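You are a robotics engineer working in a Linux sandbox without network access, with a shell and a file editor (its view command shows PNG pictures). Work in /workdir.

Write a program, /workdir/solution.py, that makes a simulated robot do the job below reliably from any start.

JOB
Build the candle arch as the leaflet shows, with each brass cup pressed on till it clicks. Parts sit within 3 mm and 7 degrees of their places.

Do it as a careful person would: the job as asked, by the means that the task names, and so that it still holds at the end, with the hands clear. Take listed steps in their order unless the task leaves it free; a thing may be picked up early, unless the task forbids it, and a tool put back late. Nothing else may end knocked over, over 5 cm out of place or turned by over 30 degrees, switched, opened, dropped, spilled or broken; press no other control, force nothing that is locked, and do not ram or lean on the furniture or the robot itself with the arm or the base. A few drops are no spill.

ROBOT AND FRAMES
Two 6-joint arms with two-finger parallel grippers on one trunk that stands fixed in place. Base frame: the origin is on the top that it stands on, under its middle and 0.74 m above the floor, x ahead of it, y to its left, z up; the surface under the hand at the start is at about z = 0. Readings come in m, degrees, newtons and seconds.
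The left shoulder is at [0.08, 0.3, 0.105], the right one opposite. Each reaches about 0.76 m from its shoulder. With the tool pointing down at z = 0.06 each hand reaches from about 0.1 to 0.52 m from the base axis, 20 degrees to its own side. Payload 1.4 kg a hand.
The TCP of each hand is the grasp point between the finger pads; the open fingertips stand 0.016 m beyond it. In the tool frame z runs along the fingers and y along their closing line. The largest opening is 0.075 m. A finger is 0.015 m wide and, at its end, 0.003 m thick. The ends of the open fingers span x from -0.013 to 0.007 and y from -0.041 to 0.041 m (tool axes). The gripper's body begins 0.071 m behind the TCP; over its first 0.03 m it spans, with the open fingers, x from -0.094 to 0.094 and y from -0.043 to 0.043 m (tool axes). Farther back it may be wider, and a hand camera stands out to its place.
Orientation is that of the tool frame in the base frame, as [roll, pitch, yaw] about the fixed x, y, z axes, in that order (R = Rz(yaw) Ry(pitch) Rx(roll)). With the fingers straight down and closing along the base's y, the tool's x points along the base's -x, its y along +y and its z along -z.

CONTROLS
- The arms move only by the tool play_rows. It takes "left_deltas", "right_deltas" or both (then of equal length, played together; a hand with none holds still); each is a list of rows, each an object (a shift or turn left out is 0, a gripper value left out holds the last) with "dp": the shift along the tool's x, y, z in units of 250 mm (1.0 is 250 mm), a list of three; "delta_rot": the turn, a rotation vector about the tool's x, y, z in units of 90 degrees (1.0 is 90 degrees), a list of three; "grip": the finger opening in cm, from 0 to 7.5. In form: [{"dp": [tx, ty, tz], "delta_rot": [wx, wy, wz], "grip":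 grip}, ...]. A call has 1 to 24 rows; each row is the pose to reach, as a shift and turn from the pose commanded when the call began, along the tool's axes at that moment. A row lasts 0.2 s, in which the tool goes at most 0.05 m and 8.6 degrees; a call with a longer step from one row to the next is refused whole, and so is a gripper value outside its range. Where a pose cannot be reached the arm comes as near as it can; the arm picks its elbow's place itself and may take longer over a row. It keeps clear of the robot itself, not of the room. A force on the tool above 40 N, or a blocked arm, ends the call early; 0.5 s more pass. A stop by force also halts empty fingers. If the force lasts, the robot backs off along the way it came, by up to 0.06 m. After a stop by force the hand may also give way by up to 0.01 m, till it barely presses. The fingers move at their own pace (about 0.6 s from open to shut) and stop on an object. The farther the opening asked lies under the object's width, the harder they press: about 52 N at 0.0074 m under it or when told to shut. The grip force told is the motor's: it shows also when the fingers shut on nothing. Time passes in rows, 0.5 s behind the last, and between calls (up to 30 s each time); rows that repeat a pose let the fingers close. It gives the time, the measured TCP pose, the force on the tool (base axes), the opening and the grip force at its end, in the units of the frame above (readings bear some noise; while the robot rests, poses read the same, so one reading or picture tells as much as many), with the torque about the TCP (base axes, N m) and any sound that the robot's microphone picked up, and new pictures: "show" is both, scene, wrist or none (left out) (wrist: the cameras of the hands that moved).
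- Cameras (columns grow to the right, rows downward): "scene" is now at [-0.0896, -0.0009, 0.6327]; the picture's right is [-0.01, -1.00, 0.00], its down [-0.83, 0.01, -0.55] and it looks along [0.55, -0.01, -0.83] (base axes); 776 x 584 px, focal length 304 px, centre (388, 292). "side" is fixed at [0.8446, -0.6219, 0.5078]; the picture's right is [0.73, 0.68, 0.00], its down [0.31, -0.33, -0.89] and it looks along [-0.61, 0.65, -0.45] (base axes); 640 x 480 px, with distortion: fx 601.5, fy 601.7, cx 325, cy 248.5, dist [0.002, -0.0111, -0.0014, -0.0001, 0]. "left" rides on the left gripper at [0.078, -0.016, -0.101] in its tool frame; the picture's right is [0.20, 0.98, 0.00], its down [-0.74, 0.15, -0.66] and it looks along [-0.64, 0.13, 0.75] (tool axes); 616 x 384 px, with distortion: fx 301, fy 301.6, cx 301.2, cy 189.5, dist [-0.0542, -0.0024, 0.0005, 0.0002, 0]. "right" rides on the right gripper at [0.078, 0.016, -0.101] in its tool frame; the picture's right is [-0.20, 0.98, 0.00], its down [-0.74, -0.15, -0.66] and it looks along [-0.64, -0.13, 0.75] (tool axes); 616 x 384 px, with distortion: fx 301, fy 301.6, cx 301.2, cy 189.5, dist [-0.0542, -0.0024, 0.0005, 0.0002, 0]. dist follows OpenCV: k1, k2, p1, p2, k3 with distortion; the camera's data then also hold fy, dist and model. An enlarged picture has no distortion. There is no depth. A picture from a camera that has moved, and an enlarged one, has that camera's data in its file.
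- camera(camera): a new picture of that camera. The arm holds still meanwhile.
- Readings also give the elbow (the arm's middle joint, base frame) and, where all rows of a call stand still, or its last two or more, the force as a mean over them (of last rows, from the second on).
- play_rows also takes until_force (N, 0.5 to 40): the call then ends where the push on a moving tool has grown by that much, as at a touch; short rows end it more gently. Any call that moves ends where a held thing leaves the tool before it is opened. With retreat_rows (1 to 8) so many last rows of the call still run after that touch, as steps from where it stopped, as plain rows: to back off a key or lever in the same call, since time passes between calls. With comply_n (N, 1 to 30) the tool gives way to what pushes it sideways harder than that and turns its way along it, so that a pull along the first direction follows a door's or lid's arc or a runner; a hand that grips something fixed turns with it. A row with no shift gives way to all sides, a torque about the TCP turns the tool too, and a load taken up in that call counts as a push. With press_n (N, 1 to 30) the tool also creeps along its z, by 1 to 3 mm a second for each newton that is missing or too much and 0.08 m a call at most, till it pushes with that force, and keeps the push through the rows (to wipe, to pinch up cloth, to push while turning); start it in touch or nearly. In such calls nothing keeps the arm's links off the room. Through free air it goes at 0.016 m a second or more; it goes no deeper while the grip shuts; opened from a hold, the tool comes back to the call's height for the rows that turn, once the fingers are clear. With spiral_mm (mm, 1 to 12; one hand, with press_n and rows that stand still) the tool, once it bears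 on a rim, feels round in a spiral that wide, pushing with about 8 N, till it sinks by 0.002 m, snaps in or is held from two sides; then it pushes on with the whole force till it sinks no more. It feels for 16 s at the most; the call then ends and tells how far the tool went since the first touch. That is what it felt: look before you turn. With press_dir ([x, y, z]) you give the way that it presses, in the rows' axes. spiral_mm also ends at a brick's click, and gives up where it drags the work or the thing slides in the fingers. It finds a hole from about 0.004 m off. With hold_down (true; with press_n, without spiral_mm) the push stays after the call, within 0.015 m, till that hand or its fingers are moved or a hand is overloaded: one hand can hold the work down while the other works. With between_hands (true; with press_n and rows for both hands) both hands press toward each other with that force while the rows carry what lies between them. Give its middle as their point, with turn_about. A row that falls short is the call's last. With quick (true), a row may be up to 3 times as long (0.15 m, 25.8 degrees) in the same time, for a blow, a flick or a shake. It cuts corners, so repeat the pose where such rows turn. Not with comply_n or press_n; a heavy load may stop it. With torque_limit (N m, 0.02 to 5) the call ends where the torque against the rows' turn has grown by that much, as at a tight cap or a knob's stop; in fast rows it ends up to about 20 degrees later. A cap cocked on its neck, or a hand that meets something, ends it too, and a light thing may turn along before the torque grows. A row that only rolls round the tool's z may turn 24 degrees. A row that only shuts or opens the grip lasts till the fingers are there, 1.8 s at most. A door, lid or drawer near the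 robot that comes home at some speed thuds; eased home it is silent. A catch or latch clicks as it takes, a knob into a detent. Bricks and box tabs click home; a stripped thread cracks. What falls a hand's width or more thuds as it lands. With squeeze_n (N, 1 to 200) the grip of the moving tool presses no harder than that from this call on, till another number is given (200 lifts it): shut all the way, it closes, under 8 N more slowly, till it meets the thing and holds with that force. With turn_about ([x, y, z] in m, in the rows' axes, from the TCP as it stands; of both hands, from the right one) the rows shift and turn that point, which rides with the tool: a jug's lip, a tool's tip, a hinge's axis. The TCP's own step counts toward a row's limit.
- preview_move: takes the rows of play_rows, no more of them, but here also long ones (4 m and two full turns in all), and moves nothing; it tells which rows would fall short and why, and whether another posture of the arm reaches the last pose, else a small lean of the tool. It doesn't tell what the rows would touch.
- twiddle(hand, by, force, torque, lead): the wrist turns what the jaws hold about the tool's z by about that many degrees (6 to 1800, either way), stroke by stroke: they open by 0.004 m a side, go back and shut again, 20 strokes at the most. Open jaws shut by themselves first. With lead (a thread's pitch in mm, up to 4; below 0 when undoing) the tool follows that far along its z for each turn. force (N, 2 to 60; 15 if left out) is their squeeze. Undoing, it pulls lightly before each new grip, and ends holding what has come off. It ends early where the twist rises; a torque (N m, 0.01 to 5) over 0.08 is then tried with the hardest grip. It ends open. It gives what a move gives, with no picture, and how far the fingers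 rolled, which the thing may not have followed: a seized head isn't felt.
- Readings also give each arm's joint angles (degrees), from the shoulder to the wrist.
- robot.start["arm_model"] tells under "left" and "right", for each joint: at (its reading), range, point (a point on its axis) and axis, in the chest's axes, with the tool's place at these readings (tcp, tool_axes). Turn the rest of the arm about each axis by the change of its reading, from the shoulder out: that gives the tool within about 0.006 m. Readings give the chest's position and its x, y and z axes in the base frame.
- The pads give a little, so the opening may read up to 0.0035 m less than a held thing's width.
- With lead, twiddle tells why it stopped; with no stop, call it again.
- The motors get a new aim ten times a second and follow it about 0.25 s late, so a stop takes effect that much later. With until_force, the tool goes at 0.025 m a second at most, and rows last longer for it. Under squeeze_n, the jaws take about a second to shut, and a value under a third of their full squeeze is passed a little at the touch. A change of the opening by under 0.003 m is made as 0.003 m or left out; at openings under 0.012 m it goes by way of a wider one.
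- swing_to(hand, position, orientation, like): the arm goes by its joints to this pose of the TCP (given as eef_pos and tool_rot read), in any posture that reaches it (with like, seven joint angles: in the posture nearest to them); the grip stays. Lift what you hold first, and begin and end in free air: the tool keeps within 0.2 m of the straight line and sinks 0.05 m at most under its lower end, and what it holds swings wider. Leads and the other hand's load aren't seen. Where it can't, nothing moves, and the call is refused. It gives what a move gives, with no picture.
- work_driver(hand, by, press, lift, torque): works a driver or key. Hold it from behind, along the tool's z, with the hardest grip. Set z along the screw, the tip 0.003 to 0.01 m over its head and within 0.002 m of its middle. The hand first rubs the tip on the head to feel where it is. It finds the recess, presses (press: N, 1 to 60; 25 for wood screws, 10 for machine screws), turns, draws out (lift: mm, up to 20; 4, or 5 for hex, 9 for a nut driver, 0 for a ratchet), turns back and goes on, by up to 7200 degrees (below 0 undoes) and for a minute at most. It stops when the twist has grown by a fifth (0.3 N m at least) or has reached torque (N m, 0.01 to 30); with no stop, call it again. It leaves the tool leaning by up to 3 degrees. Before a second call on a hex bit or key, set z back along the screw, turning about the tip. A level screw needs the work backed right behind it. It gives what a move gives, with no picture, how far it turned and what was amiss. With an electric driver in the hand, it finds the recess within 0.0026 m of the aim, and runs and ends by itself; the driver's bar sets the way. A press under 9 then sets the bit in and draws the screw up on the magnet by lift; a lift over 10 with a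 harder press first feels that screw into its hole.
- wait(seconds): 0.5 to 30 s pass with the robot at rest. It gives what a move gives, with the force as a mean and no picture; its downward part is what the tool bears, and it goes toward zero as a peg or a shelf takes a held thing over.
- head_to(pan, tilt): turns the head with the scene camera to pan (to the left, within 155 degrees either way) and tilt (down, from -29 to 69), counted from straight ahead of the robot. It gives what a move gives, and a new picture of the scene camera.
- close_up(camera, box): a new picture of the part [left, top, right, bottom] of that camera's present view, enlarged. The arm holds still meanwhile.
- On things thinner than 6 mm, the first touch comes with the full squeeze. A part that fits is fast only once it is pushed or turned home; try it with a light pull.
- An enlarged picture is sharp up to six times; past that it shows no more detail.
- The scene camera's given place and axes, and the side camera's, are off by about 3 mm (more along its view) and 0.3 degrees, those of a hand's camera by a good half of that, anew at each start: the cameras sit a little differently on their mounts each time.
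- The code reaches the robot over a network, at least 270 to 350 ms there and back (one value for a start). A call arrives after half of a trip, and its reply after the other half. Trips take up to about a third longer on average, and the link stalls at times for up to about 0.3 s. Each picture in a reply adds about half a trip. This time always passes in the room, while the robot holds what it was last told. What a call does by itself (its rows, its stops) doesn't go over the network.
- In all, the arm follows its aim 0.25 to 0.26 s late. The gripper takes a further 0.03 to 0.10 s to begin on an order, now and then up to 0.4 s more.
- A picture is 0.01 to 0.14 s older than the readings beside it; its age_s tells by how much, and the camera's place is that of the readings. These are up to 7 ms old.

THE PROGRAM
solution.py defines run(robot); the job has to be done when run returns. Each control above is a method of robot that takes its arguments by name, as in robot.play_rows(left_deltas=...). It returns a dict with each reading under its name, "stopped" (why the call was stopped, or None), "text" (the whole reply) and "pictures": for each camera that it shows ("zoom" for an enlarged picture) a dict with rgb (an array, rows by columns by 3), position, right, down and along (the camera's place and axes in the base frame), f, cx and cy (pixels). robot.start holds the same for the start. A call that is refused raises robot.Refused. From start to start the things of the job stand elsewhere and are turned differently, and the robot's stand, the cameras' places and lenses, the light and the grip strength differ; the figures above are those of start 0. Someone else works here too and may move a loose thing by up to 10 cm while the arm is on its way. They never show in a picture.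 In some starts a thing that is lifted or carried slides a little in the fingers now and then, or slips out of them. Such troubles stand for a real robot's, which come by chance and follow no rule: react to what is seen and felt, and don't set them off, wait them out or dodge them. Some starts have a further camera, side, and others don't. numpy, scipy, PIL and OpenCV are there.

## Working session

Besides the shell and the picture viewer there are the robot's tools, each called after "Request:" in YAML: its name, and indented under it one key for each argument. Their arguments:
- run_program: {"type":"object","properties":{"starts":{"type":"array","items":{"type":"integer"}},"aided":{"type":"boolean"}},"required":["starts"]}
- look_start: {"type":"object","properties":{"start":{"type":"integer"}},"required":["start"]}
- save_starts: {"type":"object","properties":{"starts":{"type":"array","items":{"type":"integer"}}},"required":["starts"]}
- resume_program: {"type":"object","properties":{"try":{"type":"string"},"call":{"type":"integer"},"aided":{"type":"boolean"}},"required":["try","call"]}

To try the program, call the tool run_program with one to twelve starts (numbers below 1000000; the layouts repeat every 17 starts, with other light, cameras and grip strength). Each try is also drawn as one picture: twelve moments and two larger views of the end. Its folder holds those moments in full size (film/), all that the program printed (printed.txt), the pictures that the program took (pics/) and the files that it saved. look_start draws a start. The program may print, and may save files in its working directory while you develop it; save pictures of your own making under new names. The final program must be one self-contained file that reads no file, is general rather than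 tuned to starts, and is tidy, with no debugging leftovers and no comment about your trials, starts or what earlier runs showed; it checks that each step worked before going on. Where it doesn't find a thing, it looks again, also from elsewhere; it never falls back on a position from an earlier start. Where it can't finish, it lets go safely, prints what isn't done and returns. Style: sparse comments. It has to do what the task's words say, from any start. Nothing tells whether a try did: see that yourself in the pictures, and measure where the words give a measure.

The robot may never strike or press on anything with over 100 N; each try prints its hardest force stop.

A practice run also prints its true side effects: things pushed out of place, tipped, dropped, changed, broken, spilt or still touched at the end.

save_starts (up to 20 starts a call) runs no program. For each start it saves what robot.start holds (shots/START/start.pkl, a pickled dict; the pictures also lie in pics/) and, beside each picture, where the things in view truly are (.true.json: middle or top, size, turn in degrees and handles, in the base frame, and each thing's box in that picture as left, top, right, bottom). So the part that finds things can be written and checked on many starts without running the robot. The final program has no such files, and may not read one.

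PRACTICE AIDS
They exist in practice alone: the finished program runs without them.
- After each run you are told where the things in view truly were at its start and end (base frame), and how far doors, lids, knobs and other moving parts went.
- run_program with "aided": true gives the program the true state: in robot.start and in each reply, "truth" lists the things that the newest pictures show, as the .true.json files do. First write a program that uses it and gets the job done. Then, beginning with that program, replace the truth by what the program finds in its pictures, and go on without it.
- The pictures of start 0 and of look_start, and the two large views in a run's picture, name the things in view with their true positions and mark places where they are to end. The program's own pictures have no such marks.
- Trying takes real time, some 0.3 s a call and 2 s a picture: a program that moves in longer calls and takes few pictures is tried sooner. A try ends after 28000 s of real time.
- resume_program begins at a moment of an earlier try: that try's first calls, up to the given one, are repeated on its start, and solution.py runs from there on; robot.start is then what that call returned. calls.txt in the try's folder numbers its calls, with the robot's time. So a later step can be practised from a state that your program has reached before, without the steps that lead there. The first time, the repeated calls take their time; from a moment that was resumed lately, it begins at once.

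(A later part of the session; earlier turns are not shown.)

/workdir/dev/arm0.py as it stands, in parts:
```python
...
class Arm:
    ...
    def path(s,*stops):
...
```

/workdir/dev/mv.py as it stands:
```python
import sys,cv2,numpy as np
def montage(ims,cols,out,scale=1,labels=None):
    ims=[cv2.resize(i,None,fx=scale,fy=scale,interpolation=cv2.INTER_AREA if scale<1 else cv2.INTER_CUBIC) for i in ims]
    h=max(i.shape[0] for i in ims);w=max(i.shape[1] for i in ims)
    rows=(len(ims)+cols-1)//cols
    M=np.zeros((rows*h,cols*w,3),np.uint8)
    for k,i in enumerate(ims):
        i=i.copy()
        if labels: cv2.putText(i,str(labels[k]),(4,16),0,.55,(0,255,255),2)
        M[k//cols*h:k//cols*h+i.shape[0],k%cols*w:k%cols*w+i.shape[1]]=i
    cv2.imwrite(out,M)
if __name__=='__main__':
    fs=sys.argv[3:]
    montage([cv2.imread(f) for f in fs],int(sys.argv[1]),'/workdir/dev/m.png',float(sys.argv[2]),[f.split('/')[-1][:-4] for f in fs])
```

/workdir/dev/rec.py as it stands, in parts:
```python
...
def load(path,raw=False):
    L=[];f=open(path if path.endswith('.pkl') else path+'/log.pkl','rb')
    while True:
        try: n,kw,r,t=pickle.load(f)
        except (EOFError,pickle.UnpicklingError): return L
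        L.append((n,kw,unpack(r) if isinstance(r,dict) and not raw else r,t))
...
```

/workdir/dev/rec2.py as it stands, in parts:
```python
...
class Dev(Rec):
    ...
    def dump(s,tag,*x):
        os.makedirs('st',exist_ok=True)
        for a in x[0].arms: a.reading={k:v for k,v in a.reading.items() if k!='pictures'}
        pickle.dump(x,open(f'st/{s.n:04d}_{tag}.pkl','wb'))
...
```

```bash
cd /workdir/dev; export OMP_NUM_THREADS=1 OPENBLAS_NUM_THREADS=1; cat > rel.py <<'EOF'
from tools import *
import glob,os
from multiprocessing import Pool
def one(run):
    L=load(run,raw=True);out=[];prev={}
    for i,(n,k,r,t) in enumerate(L):
        if n!='play_rows' or not isinstance(r,dict): continue
        h='left' if 'left_deltas' in k else 'right'
        p=np.array(r[h+'_eef_pos'])*1000;R=Rotation.from_euler('xyz',r[h+'_tool_rot'],degrees=True);g=r[h+'_finger_gap']*1000
        if h in prev:
            p0,R0,g0,k0,r0=prev[h]
            if k0.get('until_force') and g>g0+2.5 and g0<27:
                out.append((os.path.basename(run),i,round(g0,1),*(p-p0).round(1),round(np.degrees((R*R0.inv()).magnitude()),2),*r0[h+'_wrist_force'],bool(r0['stopped']),r.get('heard','')+'|'+(L[i+1][2].get('heard','') if isinstance(L[i+1][2],dict) else '')))
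        prev[h]=(p,R,g,k,r)
    return out
if __name__=='__main__':
    runs=[os.path.dirname(p) for p in sorted(glob.glob('/workdir/runs/03[256]_*/log.pkl')+glob.glob('/workdir/runs/02[12]_*/log.pkl'))]
    with Pool(4) as P: R=sum(P.map(one,runs),[])
    import pickle;pickle.dump(R,open('rel.pkl','wb'))
    for lo,hi,name in((9,12,'plate'),(17.5,19.5,'candle'),(19.6,22,'column'),(23,27,'cup')):
        X=[r for r in R if lo<r[2]<hi];d=np.array([np.hypot(r[3],r[4]) for r in X])
        print(name,len(X),np.percentile(d,[10,50,75,90,97,100]).round(1))
    X=[r for r in R if 19.6<r[2]<22]
    for r in sorted(X,key=lambda r:-np.hypot(r[3],r[4]))[:25]: print(*r)
    print([r for r in R if 'thud' in r[-1]])
EOF
python3 rel.py
```

```text
plate 69 [0.1 0.6 1.  1.3 1.5 2.1]
candle 96 [0.2 0.8 1.1 1.6 2.2 3.9]
column 135 [0.1 0.6 0.9 1.4 1.8 2.3]
cup 130 [0.1 0.5 0.9 1.1 1.4 1.9]
022_start157 65 20.7 2.0 -1.1 -0.3 0.23 -2.6 0.6 -0.1 True |
036_start231 185 20.5 1.1 -1.8 -0.1 0.23 1.4 -2.3 2.5 True |
036_start227 249 20.7 1.4 -1.3 1.3 0.24 -2.7 2.5 0.0 True |
021_start150 181 20.7 -1.7 0.6 -1.5 0.32 0.9 -1.2 1.6 True |
035_start207 262 20.6 1.1 -1.4 -0.4 0.23 -1.2 1.0 -1.0 True |
035_start219 240 20.9 1.4 -1.1 1.3 0.25 0.8 -0.5 2.0 True |
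036_start222 160 20.4 1.3 1.1 -1.5 0.29 -1.1 1.6 -0.3 True |
035_start209 180 20.7 1.3 -1.0 0.1 0.1 -1.3 0.7 -0.6 True |
036_start237 253 20.6 1.6 -0.2 0.3 0.14 -0.9 1.0 -0.7 True |thud, thud
036_start237 140 20.4 1.6 0.0 0.0 0.3 1.5 -0.4 1.7 True |
022_start157 139 20.4 0.5 -1.5 0.0 0.14 -1.4 2.0 -0.9 True |
036_start221 186 20.8 1.2 -1.0 0.0 0.1 -0.7 0.5 -0.8 True |
032_start193 224 20.7 1.2 -0.8 0.8 0.18 -2.2 -1.1 0.7 True |
032_start197 241 21.0 1.1 0.9 -1.0 0.2 0.0 1.0 0.1 True |
032_start197 267 20.6 1.1 -0.9 0.7 0.14 -0.7 0.5 -0.1 True |
032_start188 192 20.3 0.8 -1.1 0.7 0.14 -1.1 1.6 -0.2 True |
021_start138 171 20.5 -1.0 -0.9 -0.1 0.1 0.4 1.0 -0.6 True |
035_start219 183 20.5 1.3 0.1 -0.9 0.33 -0.2 -1.7 4.9 False |
036_start247 181 20.5 0.7 1.0 -0.1 0.31 0.8 -0.2 2.4 True |
036_start231 261 20.7 1.2 -0.1 0.1 0.62 -2.0 2.2 0.9 True |
022_start157 163 20.4 0.4 -1.1 0.3 0.22 -0.3 1.6 -0.9 True |
036_start237 228 20.6 0.6 -1.0 0.2 0.32 -0.2 1.4 -0.9 True |
021_start149 315 20.9 0.3 -1.1 0.6 0.35 -0.8 2.5 -0.8 True |
035_start209 158 20.7 0.3 -1.1 1.5 0.19 -0.5 1.4 -0.1 True |
036_start221 164 20.6 0.3 -1.1 0.9 0.22 -1.4 1.2 -0.4 True |
[('036_start237', 253, 20.6, np.float64(1.6), np.float64(-0.2), np.float64(0.3), np.float64(0.14), -0.9, 1.0, -0.7, True, '|thud, thud')]
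```

```bash
cd /workdir/dev; python3 build.py; cat build.py; cat src/10_base.py src/20_things.py
```

```text
1738 lines
import glob,sys
src='\n\n'.join(open(f).read().rstrip('\n')+'\n' for f in sorted(glob.glob('/workdir/dev/src/*.py')))
open('/workdir/dev/arch.py','w').write(src)
if 'final' in sys.argv:
    src=''.join(l for l in src.splitlines(True) if '#dbg' not in l)
    open('/workdir/solution.py','w').write(src)
print(src.count('\n'),'lines')
"""Builds the candle arch. Lengths are in mm, angles in radians, poses are 4x4 matrices."""
from contextlib import suppress

import cv2
import numpy as np
from scipy.spatial.transform import Rotation

DEG = np.pi / 180
X, Y, Z = range(3)


class Trouble(Exception):
    """A step that did not work out."""


# ---------------------------------------------------------------- poses

def turn(axis, angle):
    angle = np.asarray(angle, float)
    pose = np.tile(np.eye(4), angle.shape + (1, 1))
    i, j = (axis + 1) % 3, (axis + 2) % 3
    pose[..., i, i] = pose[..., j, j] = np.cos(angle)
    pose[..., j, i] = np.sin(angle)
    pose[..., i, j] = -np.sin(angle)
    return pose


def shift(x=0, y=0, z=0):
    place = np.stack(np.broadcast_arrays(x, y, z), -1)
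    pose = np.tile(np.eye(4), place.shape[:-1] + (1, 1))
    pose[..., :3, 3] = place
    return pose


def frame(axes, place):
    pose = shift(*place)
    u, _, v = np.linalg.svd(axes)
    pose[:3, :3] = u @ v
    return pose


def inverse(pose):
    return np.linalg.inv(pose)


def carry(pose, points):
    return np.asarray(points) @ np.swapaxes(pose[..., :3, :3], -1, -2) + pose[..., None, :3, 3]


def point(pose, x=0, y=0, z=0):
    return pose[..., :3, :] @ np.array([x, y, z, 1.])


def nudged(pose, step):
    """The pose shifted by step[:3] and turned by step[3:] about its own origin, in outer axes."""
    pose = pose.copy()
    pose[:3, :3] = cv2.Rodrigues(np.array(step[3:], float))[0] @ pose[:3, :3]
    pose[:3, 3] += step[:3]
    return pose


def offset(a, b):
    """The step that nudges pose a to pose b."""
    spin = Rotation.from_matrix(b[..., :3, :3] @ np.swapaxes(a[..., :3, :3], -1, -2)).as_rotvec()
    return np.concatenate([b[..., :3, 3] - a[..., :3, 3], spin], -1)


def norm(v):
    return np.linalg.norm(v, axis=-1)


def unit(v):
    return v / (norm(v)[..., None] + 1e-12)


def grid(*axes):
    return [a.ravel() for a in np.meshgrid(*axes, indexing='ij')]


def heading(pose, axis=X):
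    return np.arctan2(pose[..., 1, axis], pose[..., 0, axis])


def lean(pose):
    return np.arccos(np.clip(pose[..., 2, 2], -1, 1))


def raised(pose, height):
    return shift(z=height) @ pose


# ---------------------------------------------------------------- kinematics, in the frame of an arm's base

JOINT_AXES = (Z, Y, Y, Y, Z, X)
LINKS = ((0, 0, 0), (20, 0, 104.9), (0, 0, 264), (245, 0, 60), (74, 0, 0), (0, 0, 0))
FLANGE = shift(166.3, 0, -44) @ turn(Y, 90 * DEG)
LIMITS = np.array([[-147, -87, -68, -88, -88, -118], [147, 117, 83, 88, 88, 118]]) * DEG
DOWN = turn(Y, np.pi)


def chain(q):
    """Frames of the six joints and of the tool."""
    frames, pose = [], np.eye(4)
    for j, link in enumerate(LINKS):
        pose = pose @ shift(*link) @ turn(JOINT_AXES[j], q[..., j])
        frames.append(pose)
    return frames + [pose @ FLANGE]


def outreach(q):
    """How far the wrist stands out from the first axis."""
    pitches = np.cumsum(q[..., 1:4], -1)
    links = np.array(LINKS[2:5])
    return LINKS[1][0] + (links[:, 0] * np.cos(pitches) + links[:, 2] * np.sin(pitches)).sum(-1)


def solve(tool):
    """Joint angles for tool poses; nan where the wrist is out of reach."""
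    wrist = tool @ inverse(FLANGE)
    x, y, z = np.moveaxis(wrist[..., :3, 3], -1, 0)
    yaw = np.arctan2(y, x)
    w = turn(Z, -yaw) @ wrist
    pitch = np.arctan2(-w[..., 2, 0], w[..., 0, 0])
    out = np.hypot(x, y) - LINKS[1][0] - LINKS[4][0] * np.cos(pitch)
    up = z - LINKS[1][2] + LINKS[4][0] * np.sin(pitch)
    upper, fore, span = LINKS[2][2], np.hypot(LINKS[3][0], LINKS[3][2]), np.hypot(out, up)
    with np.errstate(invalid='ignore'):
        shoulder = np.arctan2(out, up) - np.arccos((upper ** 2 + span ** 2 - fore ** 2) / (2 * upper * span))
        elbow = np.arccos((span ** 2 - upper ** 2 - fore ** 2) / (2 * upper * fore))
    elbow = elbow - np.arctan2(LINKS[3][0], LINKS[3][2])
    return np.stack([yaw, shoulder, elbow, pitch - shoulder - elbow, np.arcsin(np.clip(w[..., 1, 0], -1, 1)),
                     np.arctan2(-w[..., 1, 2], w[..., 1, 1])], -1)


def jacobian(frames, at):
    """How a point on the tool moves with each joint."""
    return np.array([np.cross(f[:3, axis], at - f[:3, 3]) for f, axis in zip(frames, JOINT_AXES)]).T
# ---------------------------------------------------------------- shapes

def turned(*profile, x=0, y=0):
    a = np.arange(24) * 15 * DEG
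    return np.vstack([np.c_[x + r * np.cos(a), y + r * np.sin(a), np.full(24, z)] for r, z in profile])


def block(x, y, length, width, *heights):
    u, v, z = grid(np.linspace(-.5, .5, 2 + int(length // 40)), np.linspace(-.5, .5, 2 + int(width // 40)), heights)
    return np.c_[x + u * length, y + v * width, z]


def plate(outline):
    return np.array([(x, y, z) for x, z in outline for y in (-6, 6)], float)


def solid(points):
    """Middle, half sizes and corner radius of the box or cylinder around the points."""
    middle, half = (points.max(0) + points.min(0)) / 2, np.ptp(points, axis=0) / 2
    radius = half[0] * (norm((points - middle)[:, :2]).max() < half[0] + .1)
    return middle, half - (radius, radius, 0), radius


class Shape:
    """Convex pieces, each with a colour. Flat pieces hide nothing.

    A part can rest at the tilts in `rests`, and be gripped at each (height, width, spin) in `grips`.
    """

    def __init__(self, name, colour, pieces, flat=(), rests=(), grips=(), spins=36):
        self.name, self.colour, self.flat = name, colour, len(flat)
        self.pieces = list(flat) + [piece if isinstance(piece, tuple) else (colour, piece) for piece in pieces]
        self.points = np.vstack([points for _, points in self.pieces])
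        self.height = self.points[:, 2].max()
        self.size = norm(self.points - (0, 0, self.height / 2)).max()
        self.solids = [solid(points) for colour, points in self.pieces if colour not in ('hole', 'bore')]
        self.balls = np.array([(*middle[:2], z, half[:2].max() + radius) for middle, half, radius in self.solids
                               for z in np.linspace(middle[2] - half[2], middle[2] + half[2], 2 + int(half[2] / 8))])
        skin = [np.vstack([points, (points + np.roll(points, 24, 0)) / 2]) for colour, points in self.pieces if colour != 'beech']
        skin = np.vstack([.93 * points + .07 * points.mean(0) for points in skin])
        self.skin = skin[np.linspace(0, len(skin) - 1, 71).astype(int)]
        self.rests, self.grips = np.array(rests) * DEG, grips
        self.spins = turn(Z, np.arange(spins) * 2 * np.pi / spins)


def column(name, n, heights):
    return Shape(f'{name} column', 'red', [('beech', turned((4.5, 0), (6, 3), (6, 16))),
                                           turned((11, 16), (11, 20.5), (7.8, 22.5)),
                                           turned((7.8, 22.5), (11, 29), (11, n - 19), (7.8, n - 13)),
                                           turned((7.8, n - 13), (11, n - 11), (11, n - 7)),
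                                           ('beech', turned((4.5, n - 7), (4.5, n - 2), (3.2, n)))],
                 rests=(0, 90), grips=[(height, 22, 0) for height in (*heights, n - 10, 22)])


def star_pieces():
    a = np.arange(12) * 36 * DEG
    r = np.where(np.arange(12) % 2, 12, 24)
    rim = np.c_[r * np.sin(a), 38 + r * np.cos(a)]
    return [TAB, plate([(-3.8, 16), (3.8, 16), (-3.8, 28), (3.8, 28)])] + \
        [plate([(0, 38), *rim[k:k + 3]]) for k in range(1, 10, 2)]


def heart_pieces():
    a = np.arange(16) * 22.5 * DEG
    lobe = [(0, 18), (8, 18), *np.c_[10.5 + 10.5 * np.cos(a), 41.5 + 10.5 * np.sin(a)]]
    return [TAB, plate([(-8, 16), (8, 16), (-8, 20), (8, 20)]), plate(lobe), plate(lobe) * (-1, 1, 1)]


TAB = np.vstack([block(0, 0, 13, 9, 0), block(0, 0, 16, 12, 3, 16)])
SHORT, MEDIUM, TALL = column('short', 54, (33, 39)), column('medium', 78, (45, 57, 34)), column('tall', 104, (62, 82, 42))
COLUMNS = SHORT, MEDIUM, TALL
STAR = Shape('star', 'yellow', star_pieces(), rests=(0, 90), grips=[(36, 12, 0), (45.4, 45.7, 90)], spins=2)
HEART = Shape('heart', 'white', heart_pieces(), rests=(0, 90), grips=[(33, 12, 0), (41.5, 42, 90)], spins=2)
CUP = Shape('cup', 'brass', [('wall', turned((10, 0), (10, 9))), turned((20, 9), (20, 10.5)),
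                             ('wall', turned((13, 10.5), (13, 26.5))), ('bore', turned((10.5, 26.5)))],
            rests=(0, 48, 113, 180), grips=[(22, 26, 0), (20, 26, 0), (2.5, 20, 0)])
CANDLE = Shape('candle', 'white', [turned((8.5, 0), (10, 3), (10, 76), (7, 81), (2, 84))],
               rests=(0, 90), grips=[(height, 20, 0) for height in (48, 64, 34, 16)])
KIT = {STAR: 1, HEART: 2, SHORT: 2, MEDIUM: 2, TALL: 1, CUP: 5, CANDLE: 5}

FOOT_TOP, TRAY_TOP, SAUCER_TOP = 28, 8, 10.5
HOLES = [(x, 17) for x in (-120, 120, -60, 60, 0)]
SLOTS = [(x, -27) for x in (0, -90, 90)]
FOOT = Shape('foot', 'green', [], [('green', block(0, 0, 310, 90, 3, FOOT_TOP))]
             + [('hole', turned((6.2, FOOT_TOP), x=x, y=y)) for x, y in HOLES]
             + [('hole', block(x, y, 16.6, 12.6, FOOT_TOP)) for x, y in SLOTS])

COLUMN_HOLDERS = [(0, 0), (-85, 0), (85, 0), (-45, 68), (45, 68)]
PLATE_HOLDERS = [(-80, -68), (0, -68), (80, -68)]
CANDLE_HOLDERS = [(x, 70) for x in (-96, -48, 0, 48, 96)]
CUP_PEGS = [(-42, -5), (42, -5), (-82, -72), (0, -72), (82, -72)]
SLAB = [('slate', block(0, 0, 240, 210, 0, TRAY_TOP))]
WOOD_TRAY = Shape('wood tray', 'slate', [
    piece for x, y in COLUMN_HOLDERS for piece in (block(x, y, 24, 24, 8, 21), ('hole', turned((7, 21), x=x, y=y)))] + [
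    piece for x, y in PLATE_HOLDERS for piece in (block(x, y, 28, 24, 8, 21), ('hole', block(x, y, 18, 14, 21)))], SLAB)
CANDLE_TRAY = Shape('candle tray', 'slate', [
    piece for x, y in CANDLE_HOLDERS for piece in (block(x, y, 32, 32, 8, 25), ('hole', turned((11, 25), x=x, y=y)))] + [
    ('beech', turned((4, 8), (4, 14), (3, 15), x=x, y=y)) for x, y in CUP_PEGS], SLAB)
STOCK = {WOOD_TRAY: list(zip((HEART, STAR, HEART, TALL), PLATE_HOLDERS + COLUMN_HOLDERS)),
         CANDLE_TRAY: [(CANDLE, holder) for holder in CANDLE_HOLDERS]}

LEAFLET_LEAN = turn(Y, 32 * DEG)
LEAFLET = Shape('leaflet', 'other', [block(14, 0, 36, 435, -4, 150, 308)])
BASKET = Shape('basket', 'other', [block(0, 0, 274, 178, 0, 80), block(0, 0, 210, 130, 80, 108)])
POLE = Shape('pole', 'robot', [turned((25, 0), (25, 320)), turned((55, -10), (55, 40))])
PLINTH = Shape('plinth', 'robot', [turned((42, 0), (42, 145)), block(0, 0, 76, 204, 0, 6)])
UPPER_ARM = Shape('upper arm', 'robot', [block(0, 0, 76, 76, -30, 130, 300)])
FOREARM = Shape('forearm', 'robot', [block(125, 0, 320, 76, 20, 100)])
WRIST = Shape('wrist', 'robot', [block(20, 0, 120, 76, -80, 80)])
PALM = Shape('palm', 'robot', [block(-42, 0, 102, 120, -60, -110)])
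CAMERAS = {side: Shape('camera', 'robot', [block(86, -17 * side, 34, 30, -127, -93), np.vstack([
    block(0, 0, 12, 12, -122, -110), block(80, -16 * side, 12, 12, -115, -103)])]) for side in (1, -1)}
FINGER_CUTS = [[(x, y, z) for x in (back, 8.1) for y in (inner, outer)] for z, inner, outer, back in (
    (13.6, -.45, 1.75, -3.9), (1.6, -.25, 3.9, -15.8), (-13.9, .55, 6.7, -29.5), (-48, 3.4, 21, -63), (-57, 3.2, 24, -69))]
FINGERS = {side: Shape('finger', 'robot', [np.vstack(FINGER_CUTS[k:k + 3]) * (1, side, 1) for k in range(3)]) for side in (1, -1)}


# ---------------------------------------------------------------- things

class Unknown:
    """Small errors to be estimated, with their expected sizes."""

    def __init__(self, *sigma):
        self.sigma = np.array(sigma, float)
        self.value = np.zeros(len(sigma))


def wobble(side, up, tip, spin):
    return Unknown(side, side, up, tip * DEG, tip * DEG, spin * DEG)


class Body:
    """A pose, given in the frame of its parent, with an error that may be estimated."""

    def __init__(self, base, error=None, parent=None):
        self.put(base, error, parent)

    def put(self, base, error=None, parent=None):
        self.base, self.error, self.parent = base, error or wobble(0, 0, 0, 0), parent

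    def expect(self, error):
        """Keeps the present estimate, with a fresh error."""
        self.put(self.local, error, self.parent)

    @property
    def local(self):
        return nudged(self.base, self.error.value)

    @property
    def pose(self):
        return self.parent.pose @ self.local if self.parent else self.local

    @property
    def unknowns(self):
        return [self.error] + (self.parent.unknowns if self.parent else [])


class Thing(Body):
    """A shape at a pose. Its lowest `sunk` mm are hidden in a seat."""

    def __init__(self, shape, base, error=None, parent=None, sunk=0):
        super().__init__(base, error, parent)
        self.shape, self.sunk = shape, sunk

    @property
    def middle(self):
        return point(self.pose, z=self.shape.height / 2)

    @property
    def top(self):
        return carry(self.pose, self.shape.points)[:, 2].max()


def clearance(balls, things, far=40):
    """For each row of balls (x, y, z, radius), the least distance to the things."""
    flat, room = balls.reshape(-1, 4), np.full(balls[..., 0].size, float(far))
    for thing in things:
        low = np.flatnonzero(flat[:, 2] - flat[:, 3] < thing.top + far)
        near = low[norm(flat[low, :3] - thing.middle) < thing.shape.size + flat[low, 3] + far]
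        local = carry(inverse(thing.pose), flat[near, :3])
        for middle, half, radius in thing.shape.solids if len(near) else ():
            x, y, z = (abs(local - middle) - half).T
            side = np.hypot(np.maximum(x, 0), np.maximum(y, 0)) - radius
            room[near] = np.minimum(room[near], np.hypot(np.maximum(side, 0), np.maximum(z, 0)) - flat[near, 3])
    return room.reshape(balls.shape[:-1]).min(-1)


def carry_balls(pose, balls):
    centres = carry(pose, balls[..., :3])
    return np.concatenate([centres, np.broadcast_to(balls[..., 3:], centres.shape[:-1] + (1,))], -1)
```

```bash
cd /workdir/dev; cat src/30_view.py src/40_fit.py
```

```text
# ---------------------------------------------------------------- pictures

def ramp(value, zero, one):
    return np.clip((value - zero) / (one - zero), 0, 1)


def sample(image, uv):
    flat = uv.reshape(-1, 2).astype(np.float32)
    rows = np.resize(flat, (len(flat) // 4096 + 1, min(4096, max(1, len(flat))), 2))
    values = cv2.remap(image, rows, None, cv2.INTER_LINEAR, borderMode=cv2.BORDER_REPLICATE)
    return values.reshape((-1,) + image.shape[2:])[:len(flat)].reshape(uv.shape[:-1] + image.shape[2:])


def colour_maps(rgb):
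    """How much each pixel looks like each material, judged against the wood of the table."""
    r, g, b = np.log(cv2.GaussianBlur(rgb.astype(np.float32), (0, 0), .8) + 8).transpose(2, 0, 1)
    warm, gold = r - g, g - b
    wood = (abs(warm - .3) < .14) & (abs(gold - .38) < .17) & (r > 4.4)
    if wood.mean() > .04:
        cast = np.clip((.29, .37) - np.percentile([warm[wood], gold[wood]], 60, axis=1), -.04, .04)
        warm, gold, r = warm + cast[0], gold + cast[1], r + 5.2 - np.median(r[wood])
    red, brass, pale = ramp(warm - gold, .1, .5), ramp(gold, .55, .9), ramp(warm + gold, .55, .35)
    maps = {'red': red, 'brass': brass, 'yellow': ramp(gold, .5, .8), 'hole': g / -.6, 'robot': r / -.6,
            'green': ramp(warm, .2, -.12), 'slate': ramp(warm + gold, .5, .15) * ramp(r, 5.3, 5.05),
            'white': pale * ramp(r + 1.5 * np.clip(warm + gold, 0, .25), 4.8, 5.05) * ramp(warm, -.12, -.04),
            'beech': ramp(warm + gold, .15, .35) * (1 - red) * (1 - brass), 'wood': (1 - pale) * (1 - red) * (1 - brass)}
    maps = {colour: image.astype(np.float16) for colour, image in maps.items()}
    return dict(maps, wall=maps['brass'], bore=maps['brass'])


class View(Body):
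    """A picture without distortion. `cover` holds the robot's own parts in it."""

    def __init__(self, picture, base, error, parent=None, cover=()):
        super().__init__(base, error, parent)
        self.cover = list(cover)
        self.f, self.centre = picture['f'], np.array([picture['cx'], picture['cy']])
        self.rgb = picture['rgb']
        if 'dist' in picture:
            lens = np.array([[self.f, 0, self.centre[0]], [0, picture['fy'], self.centre[1]], [0, 0, 1]])
            ideal = lens.copy()
            ideal[1, 1] = self.f
            self.rgb = cv2.undistort(self.rgb, lens, np.array(picture['dist']), None, ideal)
        self.size = np.array(self.rgb.shape[1::-1])
        self.light = cv2.GaussianBlur((self.rgb.astype(np.float32) / 255) ** 2.2, (0, 0), .7)
        self.maps = colour_maps(self.rgb)

    def pixels(self, local):
        return local[..., :2] / np.maximum(local[..., 2:], 1) * self.f + self.centre

    def project(self, points):
        return self.pixels(carry(inverse(self.pose), points))

    def looks(self, colour, uv):
        u, v = np.moveaxis(np.clip(uv + .5, 0, self.size - 1).astype(int), -1, 0)
        return self.maps[colour][v, u].astype(np.float32)

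    def contrast(self, colour, uv, across):
        return np.clip(self.looks(colour, uv - across) - self.looks(colour, uv + across), 0, 1)

    def shows(self, uv, margin=2):
        return ((uv >= margin) & (uv <= self.size - 1 - margin)).all(-1)

    def ground(self, uv, z=0):
        pose = self.pose
        rays = np.c_[(uv - self.centre) / self.f, np.ones(len(uv))] @ pose[:3, :3].T
        return pose[:3, 3] + rays * ((z - pose[2, 3]) / np.minimum(rays[:, 2:], -1e-3))


class Drawing:
    """The things as a view should show them, painted piece by piece from far to near."""

    def __init__(self, view, things):
        eye, back = view.pose[:3, 3], inverse(view.pose)
        self.view, self.pieces = view, []
        for thing in list(things) + view.cover:
            pose = thing.pose
            to_camera, to_world, level = back @ pose, shift(*-eye) @ pose, (eye - pose[:3, 3]) @ pose[:3, 2]
            for k, (colour, points) in enumerate(thing.shape.pieces):
                if thing.sunk:
                    if points[:, 2].max() <= thing.sunk:
                        continue
                    points = np.maximum(points, (-np.inf, -np.inf, thing.sunk))
                middle = points.mean(0)
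                x, y, z = to_world[:3, :3] @ ((0, 0, thing.shape.height / 2) if thing.shape in KIT else middle) + to_world[:3, 3]
                far = np.hypot(x, y) + .2 * abs(z) + abs(middle[2] - level) / 1000
                if k < thing.shape.flat:
                    far = 1e5 - 100 * points[:, 2].max() - k
                local = points @ to_camera[:3, :3].T + to_camera[:3, 3]
                ahead = local[:, 2] > 8
                uv = view.pixels(local[ahead]).astype(np.float32)
                if len(uv) > 2 and (uv.max(0) > 0).all() and (uv.min(0) < view.size).all():
                    hull = cv2.convexHull(uv, returnPoints=False).ravel()
                    self.pieces.append((-far if colour != 'robot' else 0, thing, colour, points[ahead][hull], uv[hull]))
        self.pieces.sort(key=lambda piece: piece[0])
        self.index = np.full(view.size[::-1], -1, np.int16)
        for k, piece in enumerate(self.pieces):
            cv2.fillConvexPoly(self.index, (piece[4] * 16).astype(np.int32), k, shift=4)

    def mask(self, test):
        return np.array([test(piece[1], piece[2]) for piece in self.pieces] + [False])[self.index]

    def edges(self, things):
        """Visible points on the outlines of the things, where the colour changes."""
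        view, found = self.view, {}
        colours = np.array([piece[2] for piece in self.pieces] + [''])
        for k, (_, thing, colour, points, uv) in enumerate(self.pieces):
            if thing not in things:
                continue
            run = np.roll(uv, -1, 0) - uv
            way = np.r_[0, np.cumsum(np.minimum(norm(run), 600))]
            count = int(np.clip(way[-1] / 3, 8, 160 if colour in ('green', 'slate') else 50))
            side, share = np.divmod(np.interp((np.arange(count) + .5) * way[-1] / count, way, np.arange(len(way))), 1)
            side = side.astype(int)
            at = points[side] + share[:, None] * (np.roll(points, -1, 0) - points)[side]
            normal, seen = unit(run[side, ::-1] * (1, -1)), view.project(carry(thing.pose, at))
            u, v = np.clip(seen + .5 + normal * np.array([-1.5, 2.5])[:, None, None], 0, view.size - 1).astype(int).T
            inner, outer = self.index[v, u].T
            keep = view.shows(seen, 5) & (colours[inner] == colour) & (colours[outer] != colour) & (outer < k)
            found.setdefault((thing, colour), []).append(np.c_[at, normal][keep])
        found = {key: np.vstack(rows) for key, rows in found.items()}
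        return [Outline(view, *key, rows[:, :3], rows[:, 3:]) for key, rows in found.items() if len(rows)]


class Outline:
    """Edge points of one colour on one thing in one view."""

    def __init__(self, view, thing, colour, points, normal):
        self.view, self.thing, self.colour, self.normal = view, thing, colour, normal
        eye, pose = view.pose, thing.pose
        world = carry(pose, points)
        local = carry(inverse(eye), world)
        self.uv, self.scale = view.pixels(local), view.f / local[:, 2]
        flow = (eye[:3, :2].T - (local[:, :2] / local[:, 2:])[..., None] * eye[:3, 2]) * self.scale[:, None, None]
        self.flows = {thing: np.concatenate([flow, np.cross((world - pose[:3, 3])[:, None], flow)], -1),
                      view: -np.concatenate([flow, np.cross((world - eye[:3, 3])[:, None], flow)], -1)}

    def match(self, reach):
        """How many pixels out the real edge lies, and how sure that is."""
        view, normal = self.view, self.normal[:, None]
        reach = np.maximum(2.5, reach * self.scale)[:, None]
        steps = np.arange(-np.ceil(reach.max()) - 2, np.ceil(reach.max()) + 2.1, .5)
        line = self.uv[:, None] + normal * steps[:, None]
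        profile = sum(sample(view.light, line + k * normal[..., ::-1] * (1, -1)) for k in (-1, 0, 1)) / 3
        slope = norm(profile[:, 3:] - profile[:, :-3]) / (norm(profile).mean(1, keepdims=True) + .01)
        steps, line = steps[1:-2] + .25, line[:, 1:-2] + normal / 4
        right = view.contrast(self.colour, line, 2.2 * normal) + .3 * (self.colour in ('beech', 'white', 'wall', 'bore'))
        peak = (slope >= np.roll(slope, 1, 1)) & (slope > np.roll(slope, -1, 1)) & (abs(steps) <= reach)
        score = peak * ramp(slope, .04, .14) * ramp(right, .12, .45)
        rows, best = np.arange(len(line)), (score * np.sqrt(slope) * np.exp(-(steps / reach) ** 2)).argmax(1)
        best = np.clip(best, 1, len(steps) - 2)
        before, top, after = (slope[rows, best + k] for k in (-1, 0, 1))
        miss = steps[best] + np.clip((before - after) / np.minimum(before - 2 * top + after, -1e-6) / 4, -.5, .5)
        return miss, score[rows, best]
# ---------------------------------------------------------------- fitting

RANDOM = np.random.default_rng(0)


def climb(score, seeds, spread, rounds=5, count=400, shrink=.6):
    """Random search around the best seeds so far. Gives the best point and its score."""
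    spread, values = np.array(spread, float), score(seeds)
    for _ in range(rounds):
        best = np.argsort(-values)[:8]
        tries = seeds[RANDOM.choice(best, count)] + RANDOM.normal(size=(count, len(spread))) * spread
        seeds, values = np.vstack([seeds[best], tries]), np.r_[values[best], score(tries)]
        spread *= shrink
    return seeds[values.argmax()], values.max()


class Fit:
    """Adjusts unknowns until the outlines of the things lie on the edges in the views."""

    def __init__(self, views, things, unknowns, others=()):
        self.views, self.things = views, things
        self.scene = [thing for thing in dict.fromkeys([*things, *others]) if thing.shape.colour != 'robot']
        self.free = [(u, k) for u in dict.fromkeys(unknowns) for k in np.flatnonzero(u.sigma)]
        self.support, self.spread = {}, None

    def value(self):
        return np.array([u.value[k] / u.sigma[k] for u, k in self.free])

    def step(self, change):
        for (u, k), amount in zip(self.free, change):
            u.value[k] += amount * u.sigma[k]

    def basis(self, body):
        pose, unknowns, basis = body.pose, body.unknowns, np.zeros((6, len(self.free)))
        for column, (u, k) in enumerate(self.free):
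            if u in unknowns:
                u.value[k] += .01 * u.sigma[k]
                basis[:, column] = offset(pose, body.pose) / .01
                u.value[k] -= .01 * u.sigma[k]
        return basis

    def outlines(self):
        """Each outline, with the pixels that its points move for each unknown."""
        outlines = [o for view in self.views for o in Drawing(view, self.scene).edges(self.things)]
        bases = {body: self.basis(body) for body in {body for o in outlines for body in o.flows}}
        return [(o, sum(flow @ bases[body] for body, flow in o.flows.items())) for o in outlines]

    def search(self, *widths):
        """Coarse search, with edges taken as that many mm wide in turn."""
        spread = 1.
        for width in widths:
            outlines = self.outlines()
            thin, value = 1 + sum(len(o.uv) for o, _ in outlines) // 700, self.value()

            def score(changes):
                total = -.002 * ((value + changes) ** 2).sum(1)
                for o, flow in outlines:
                    uv = o.uv[::thin] + np.einsum('nik,ck->cni', flow[::thin], changes, optimize=True)
                    across = (o.normal * np.maximum(2, width * o.scale)[:, None])[::thin]
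                    total += o.view.contrast(o.colour, uv, across).sum(1) * thin / points
                return total
            points = sum(len(o.uv) for o, _ in outlines)
            seeds = np.vstack([0 * value, RANDOM.normal(size=(900, len(value))) * spread])
            self.step(climb(score, seeds, [spread / 2.5] * len(value), 3, 300)[0])
            spread /= 3
        return self

    def refine(self, *reaches):
        """Least squares, looking for each edge within that many mm in turn."""
        for reach in reaches:
            outlines = self.outlines()
            self.support = {}
            if not outlines:
                break
            slope = np.vstack([np.einsum('ni,nik->nk', o.normal, flow) for o, flow in outlines])
            miss, sure = np.hstack([o.match(reach) for o, _ in outlines])
            scale = np.hstack([o.scale for o, _ in outlines])
            # The shiny lip of a bore tells only roughly where it lies.
            blur = np.hstack([np.full(len(o.uv), 6 if o.colour == 'bore' else 1) for o, _ in outlines])
            noise, slack = blur * np.hypot(1, .45 * scale), np.hypot(.9, .4 * reach * scale)
            value, change = self.value(), np.zeros(len(self.free))
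            for _ in range(6):
                weight = sure / (1 + ((miss - slope @ change) / slack) ** 2) ** 2
                pull = slope.T * (weight / noise ** 2)
                self.spread = np.linalg.inv(pull @ slope + np.eye(len(value)))
                change = self.spread @ (pull @ miss - value)
            self.step(change)
            close = sure * (abs(miss - slope @ change) < np.hypot(1.3, .6 * scale))
            for (o, _), hits in zip(outlines, np.split(close, np.cumsum([len(o.uv) for o, _ in outlines]))):
                self.support[o.view, o.thing, o.colour] = hits
        return self

    def hits(self, thing=None, view=None, colour=None):
        return np.hstack([[]] + [hits for key, hits in self.support.items()
                                 if all(a is None or a == b for a, b in zip((view, thing, colour), key))])

    def share(self, *which, **named):
        """The share of the expected edge points that was found."""
        hits = self.hits(*which, **named)
        return hits.sum() / (len(hits) + 4)

    def denies(self, thing):
        """Whether the thing should be in sight, and no view shows it."""
        hits = [self.hits(thing, view) for view in self.views]
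        return sum(map(len, hits)) > 15 and all(h.sum() < .33 * (len(h) + 6) for h in hits)

    def doubt(self, body):
        basis = self.basis(body)
        return basis @ self.spread @ basis.T
```

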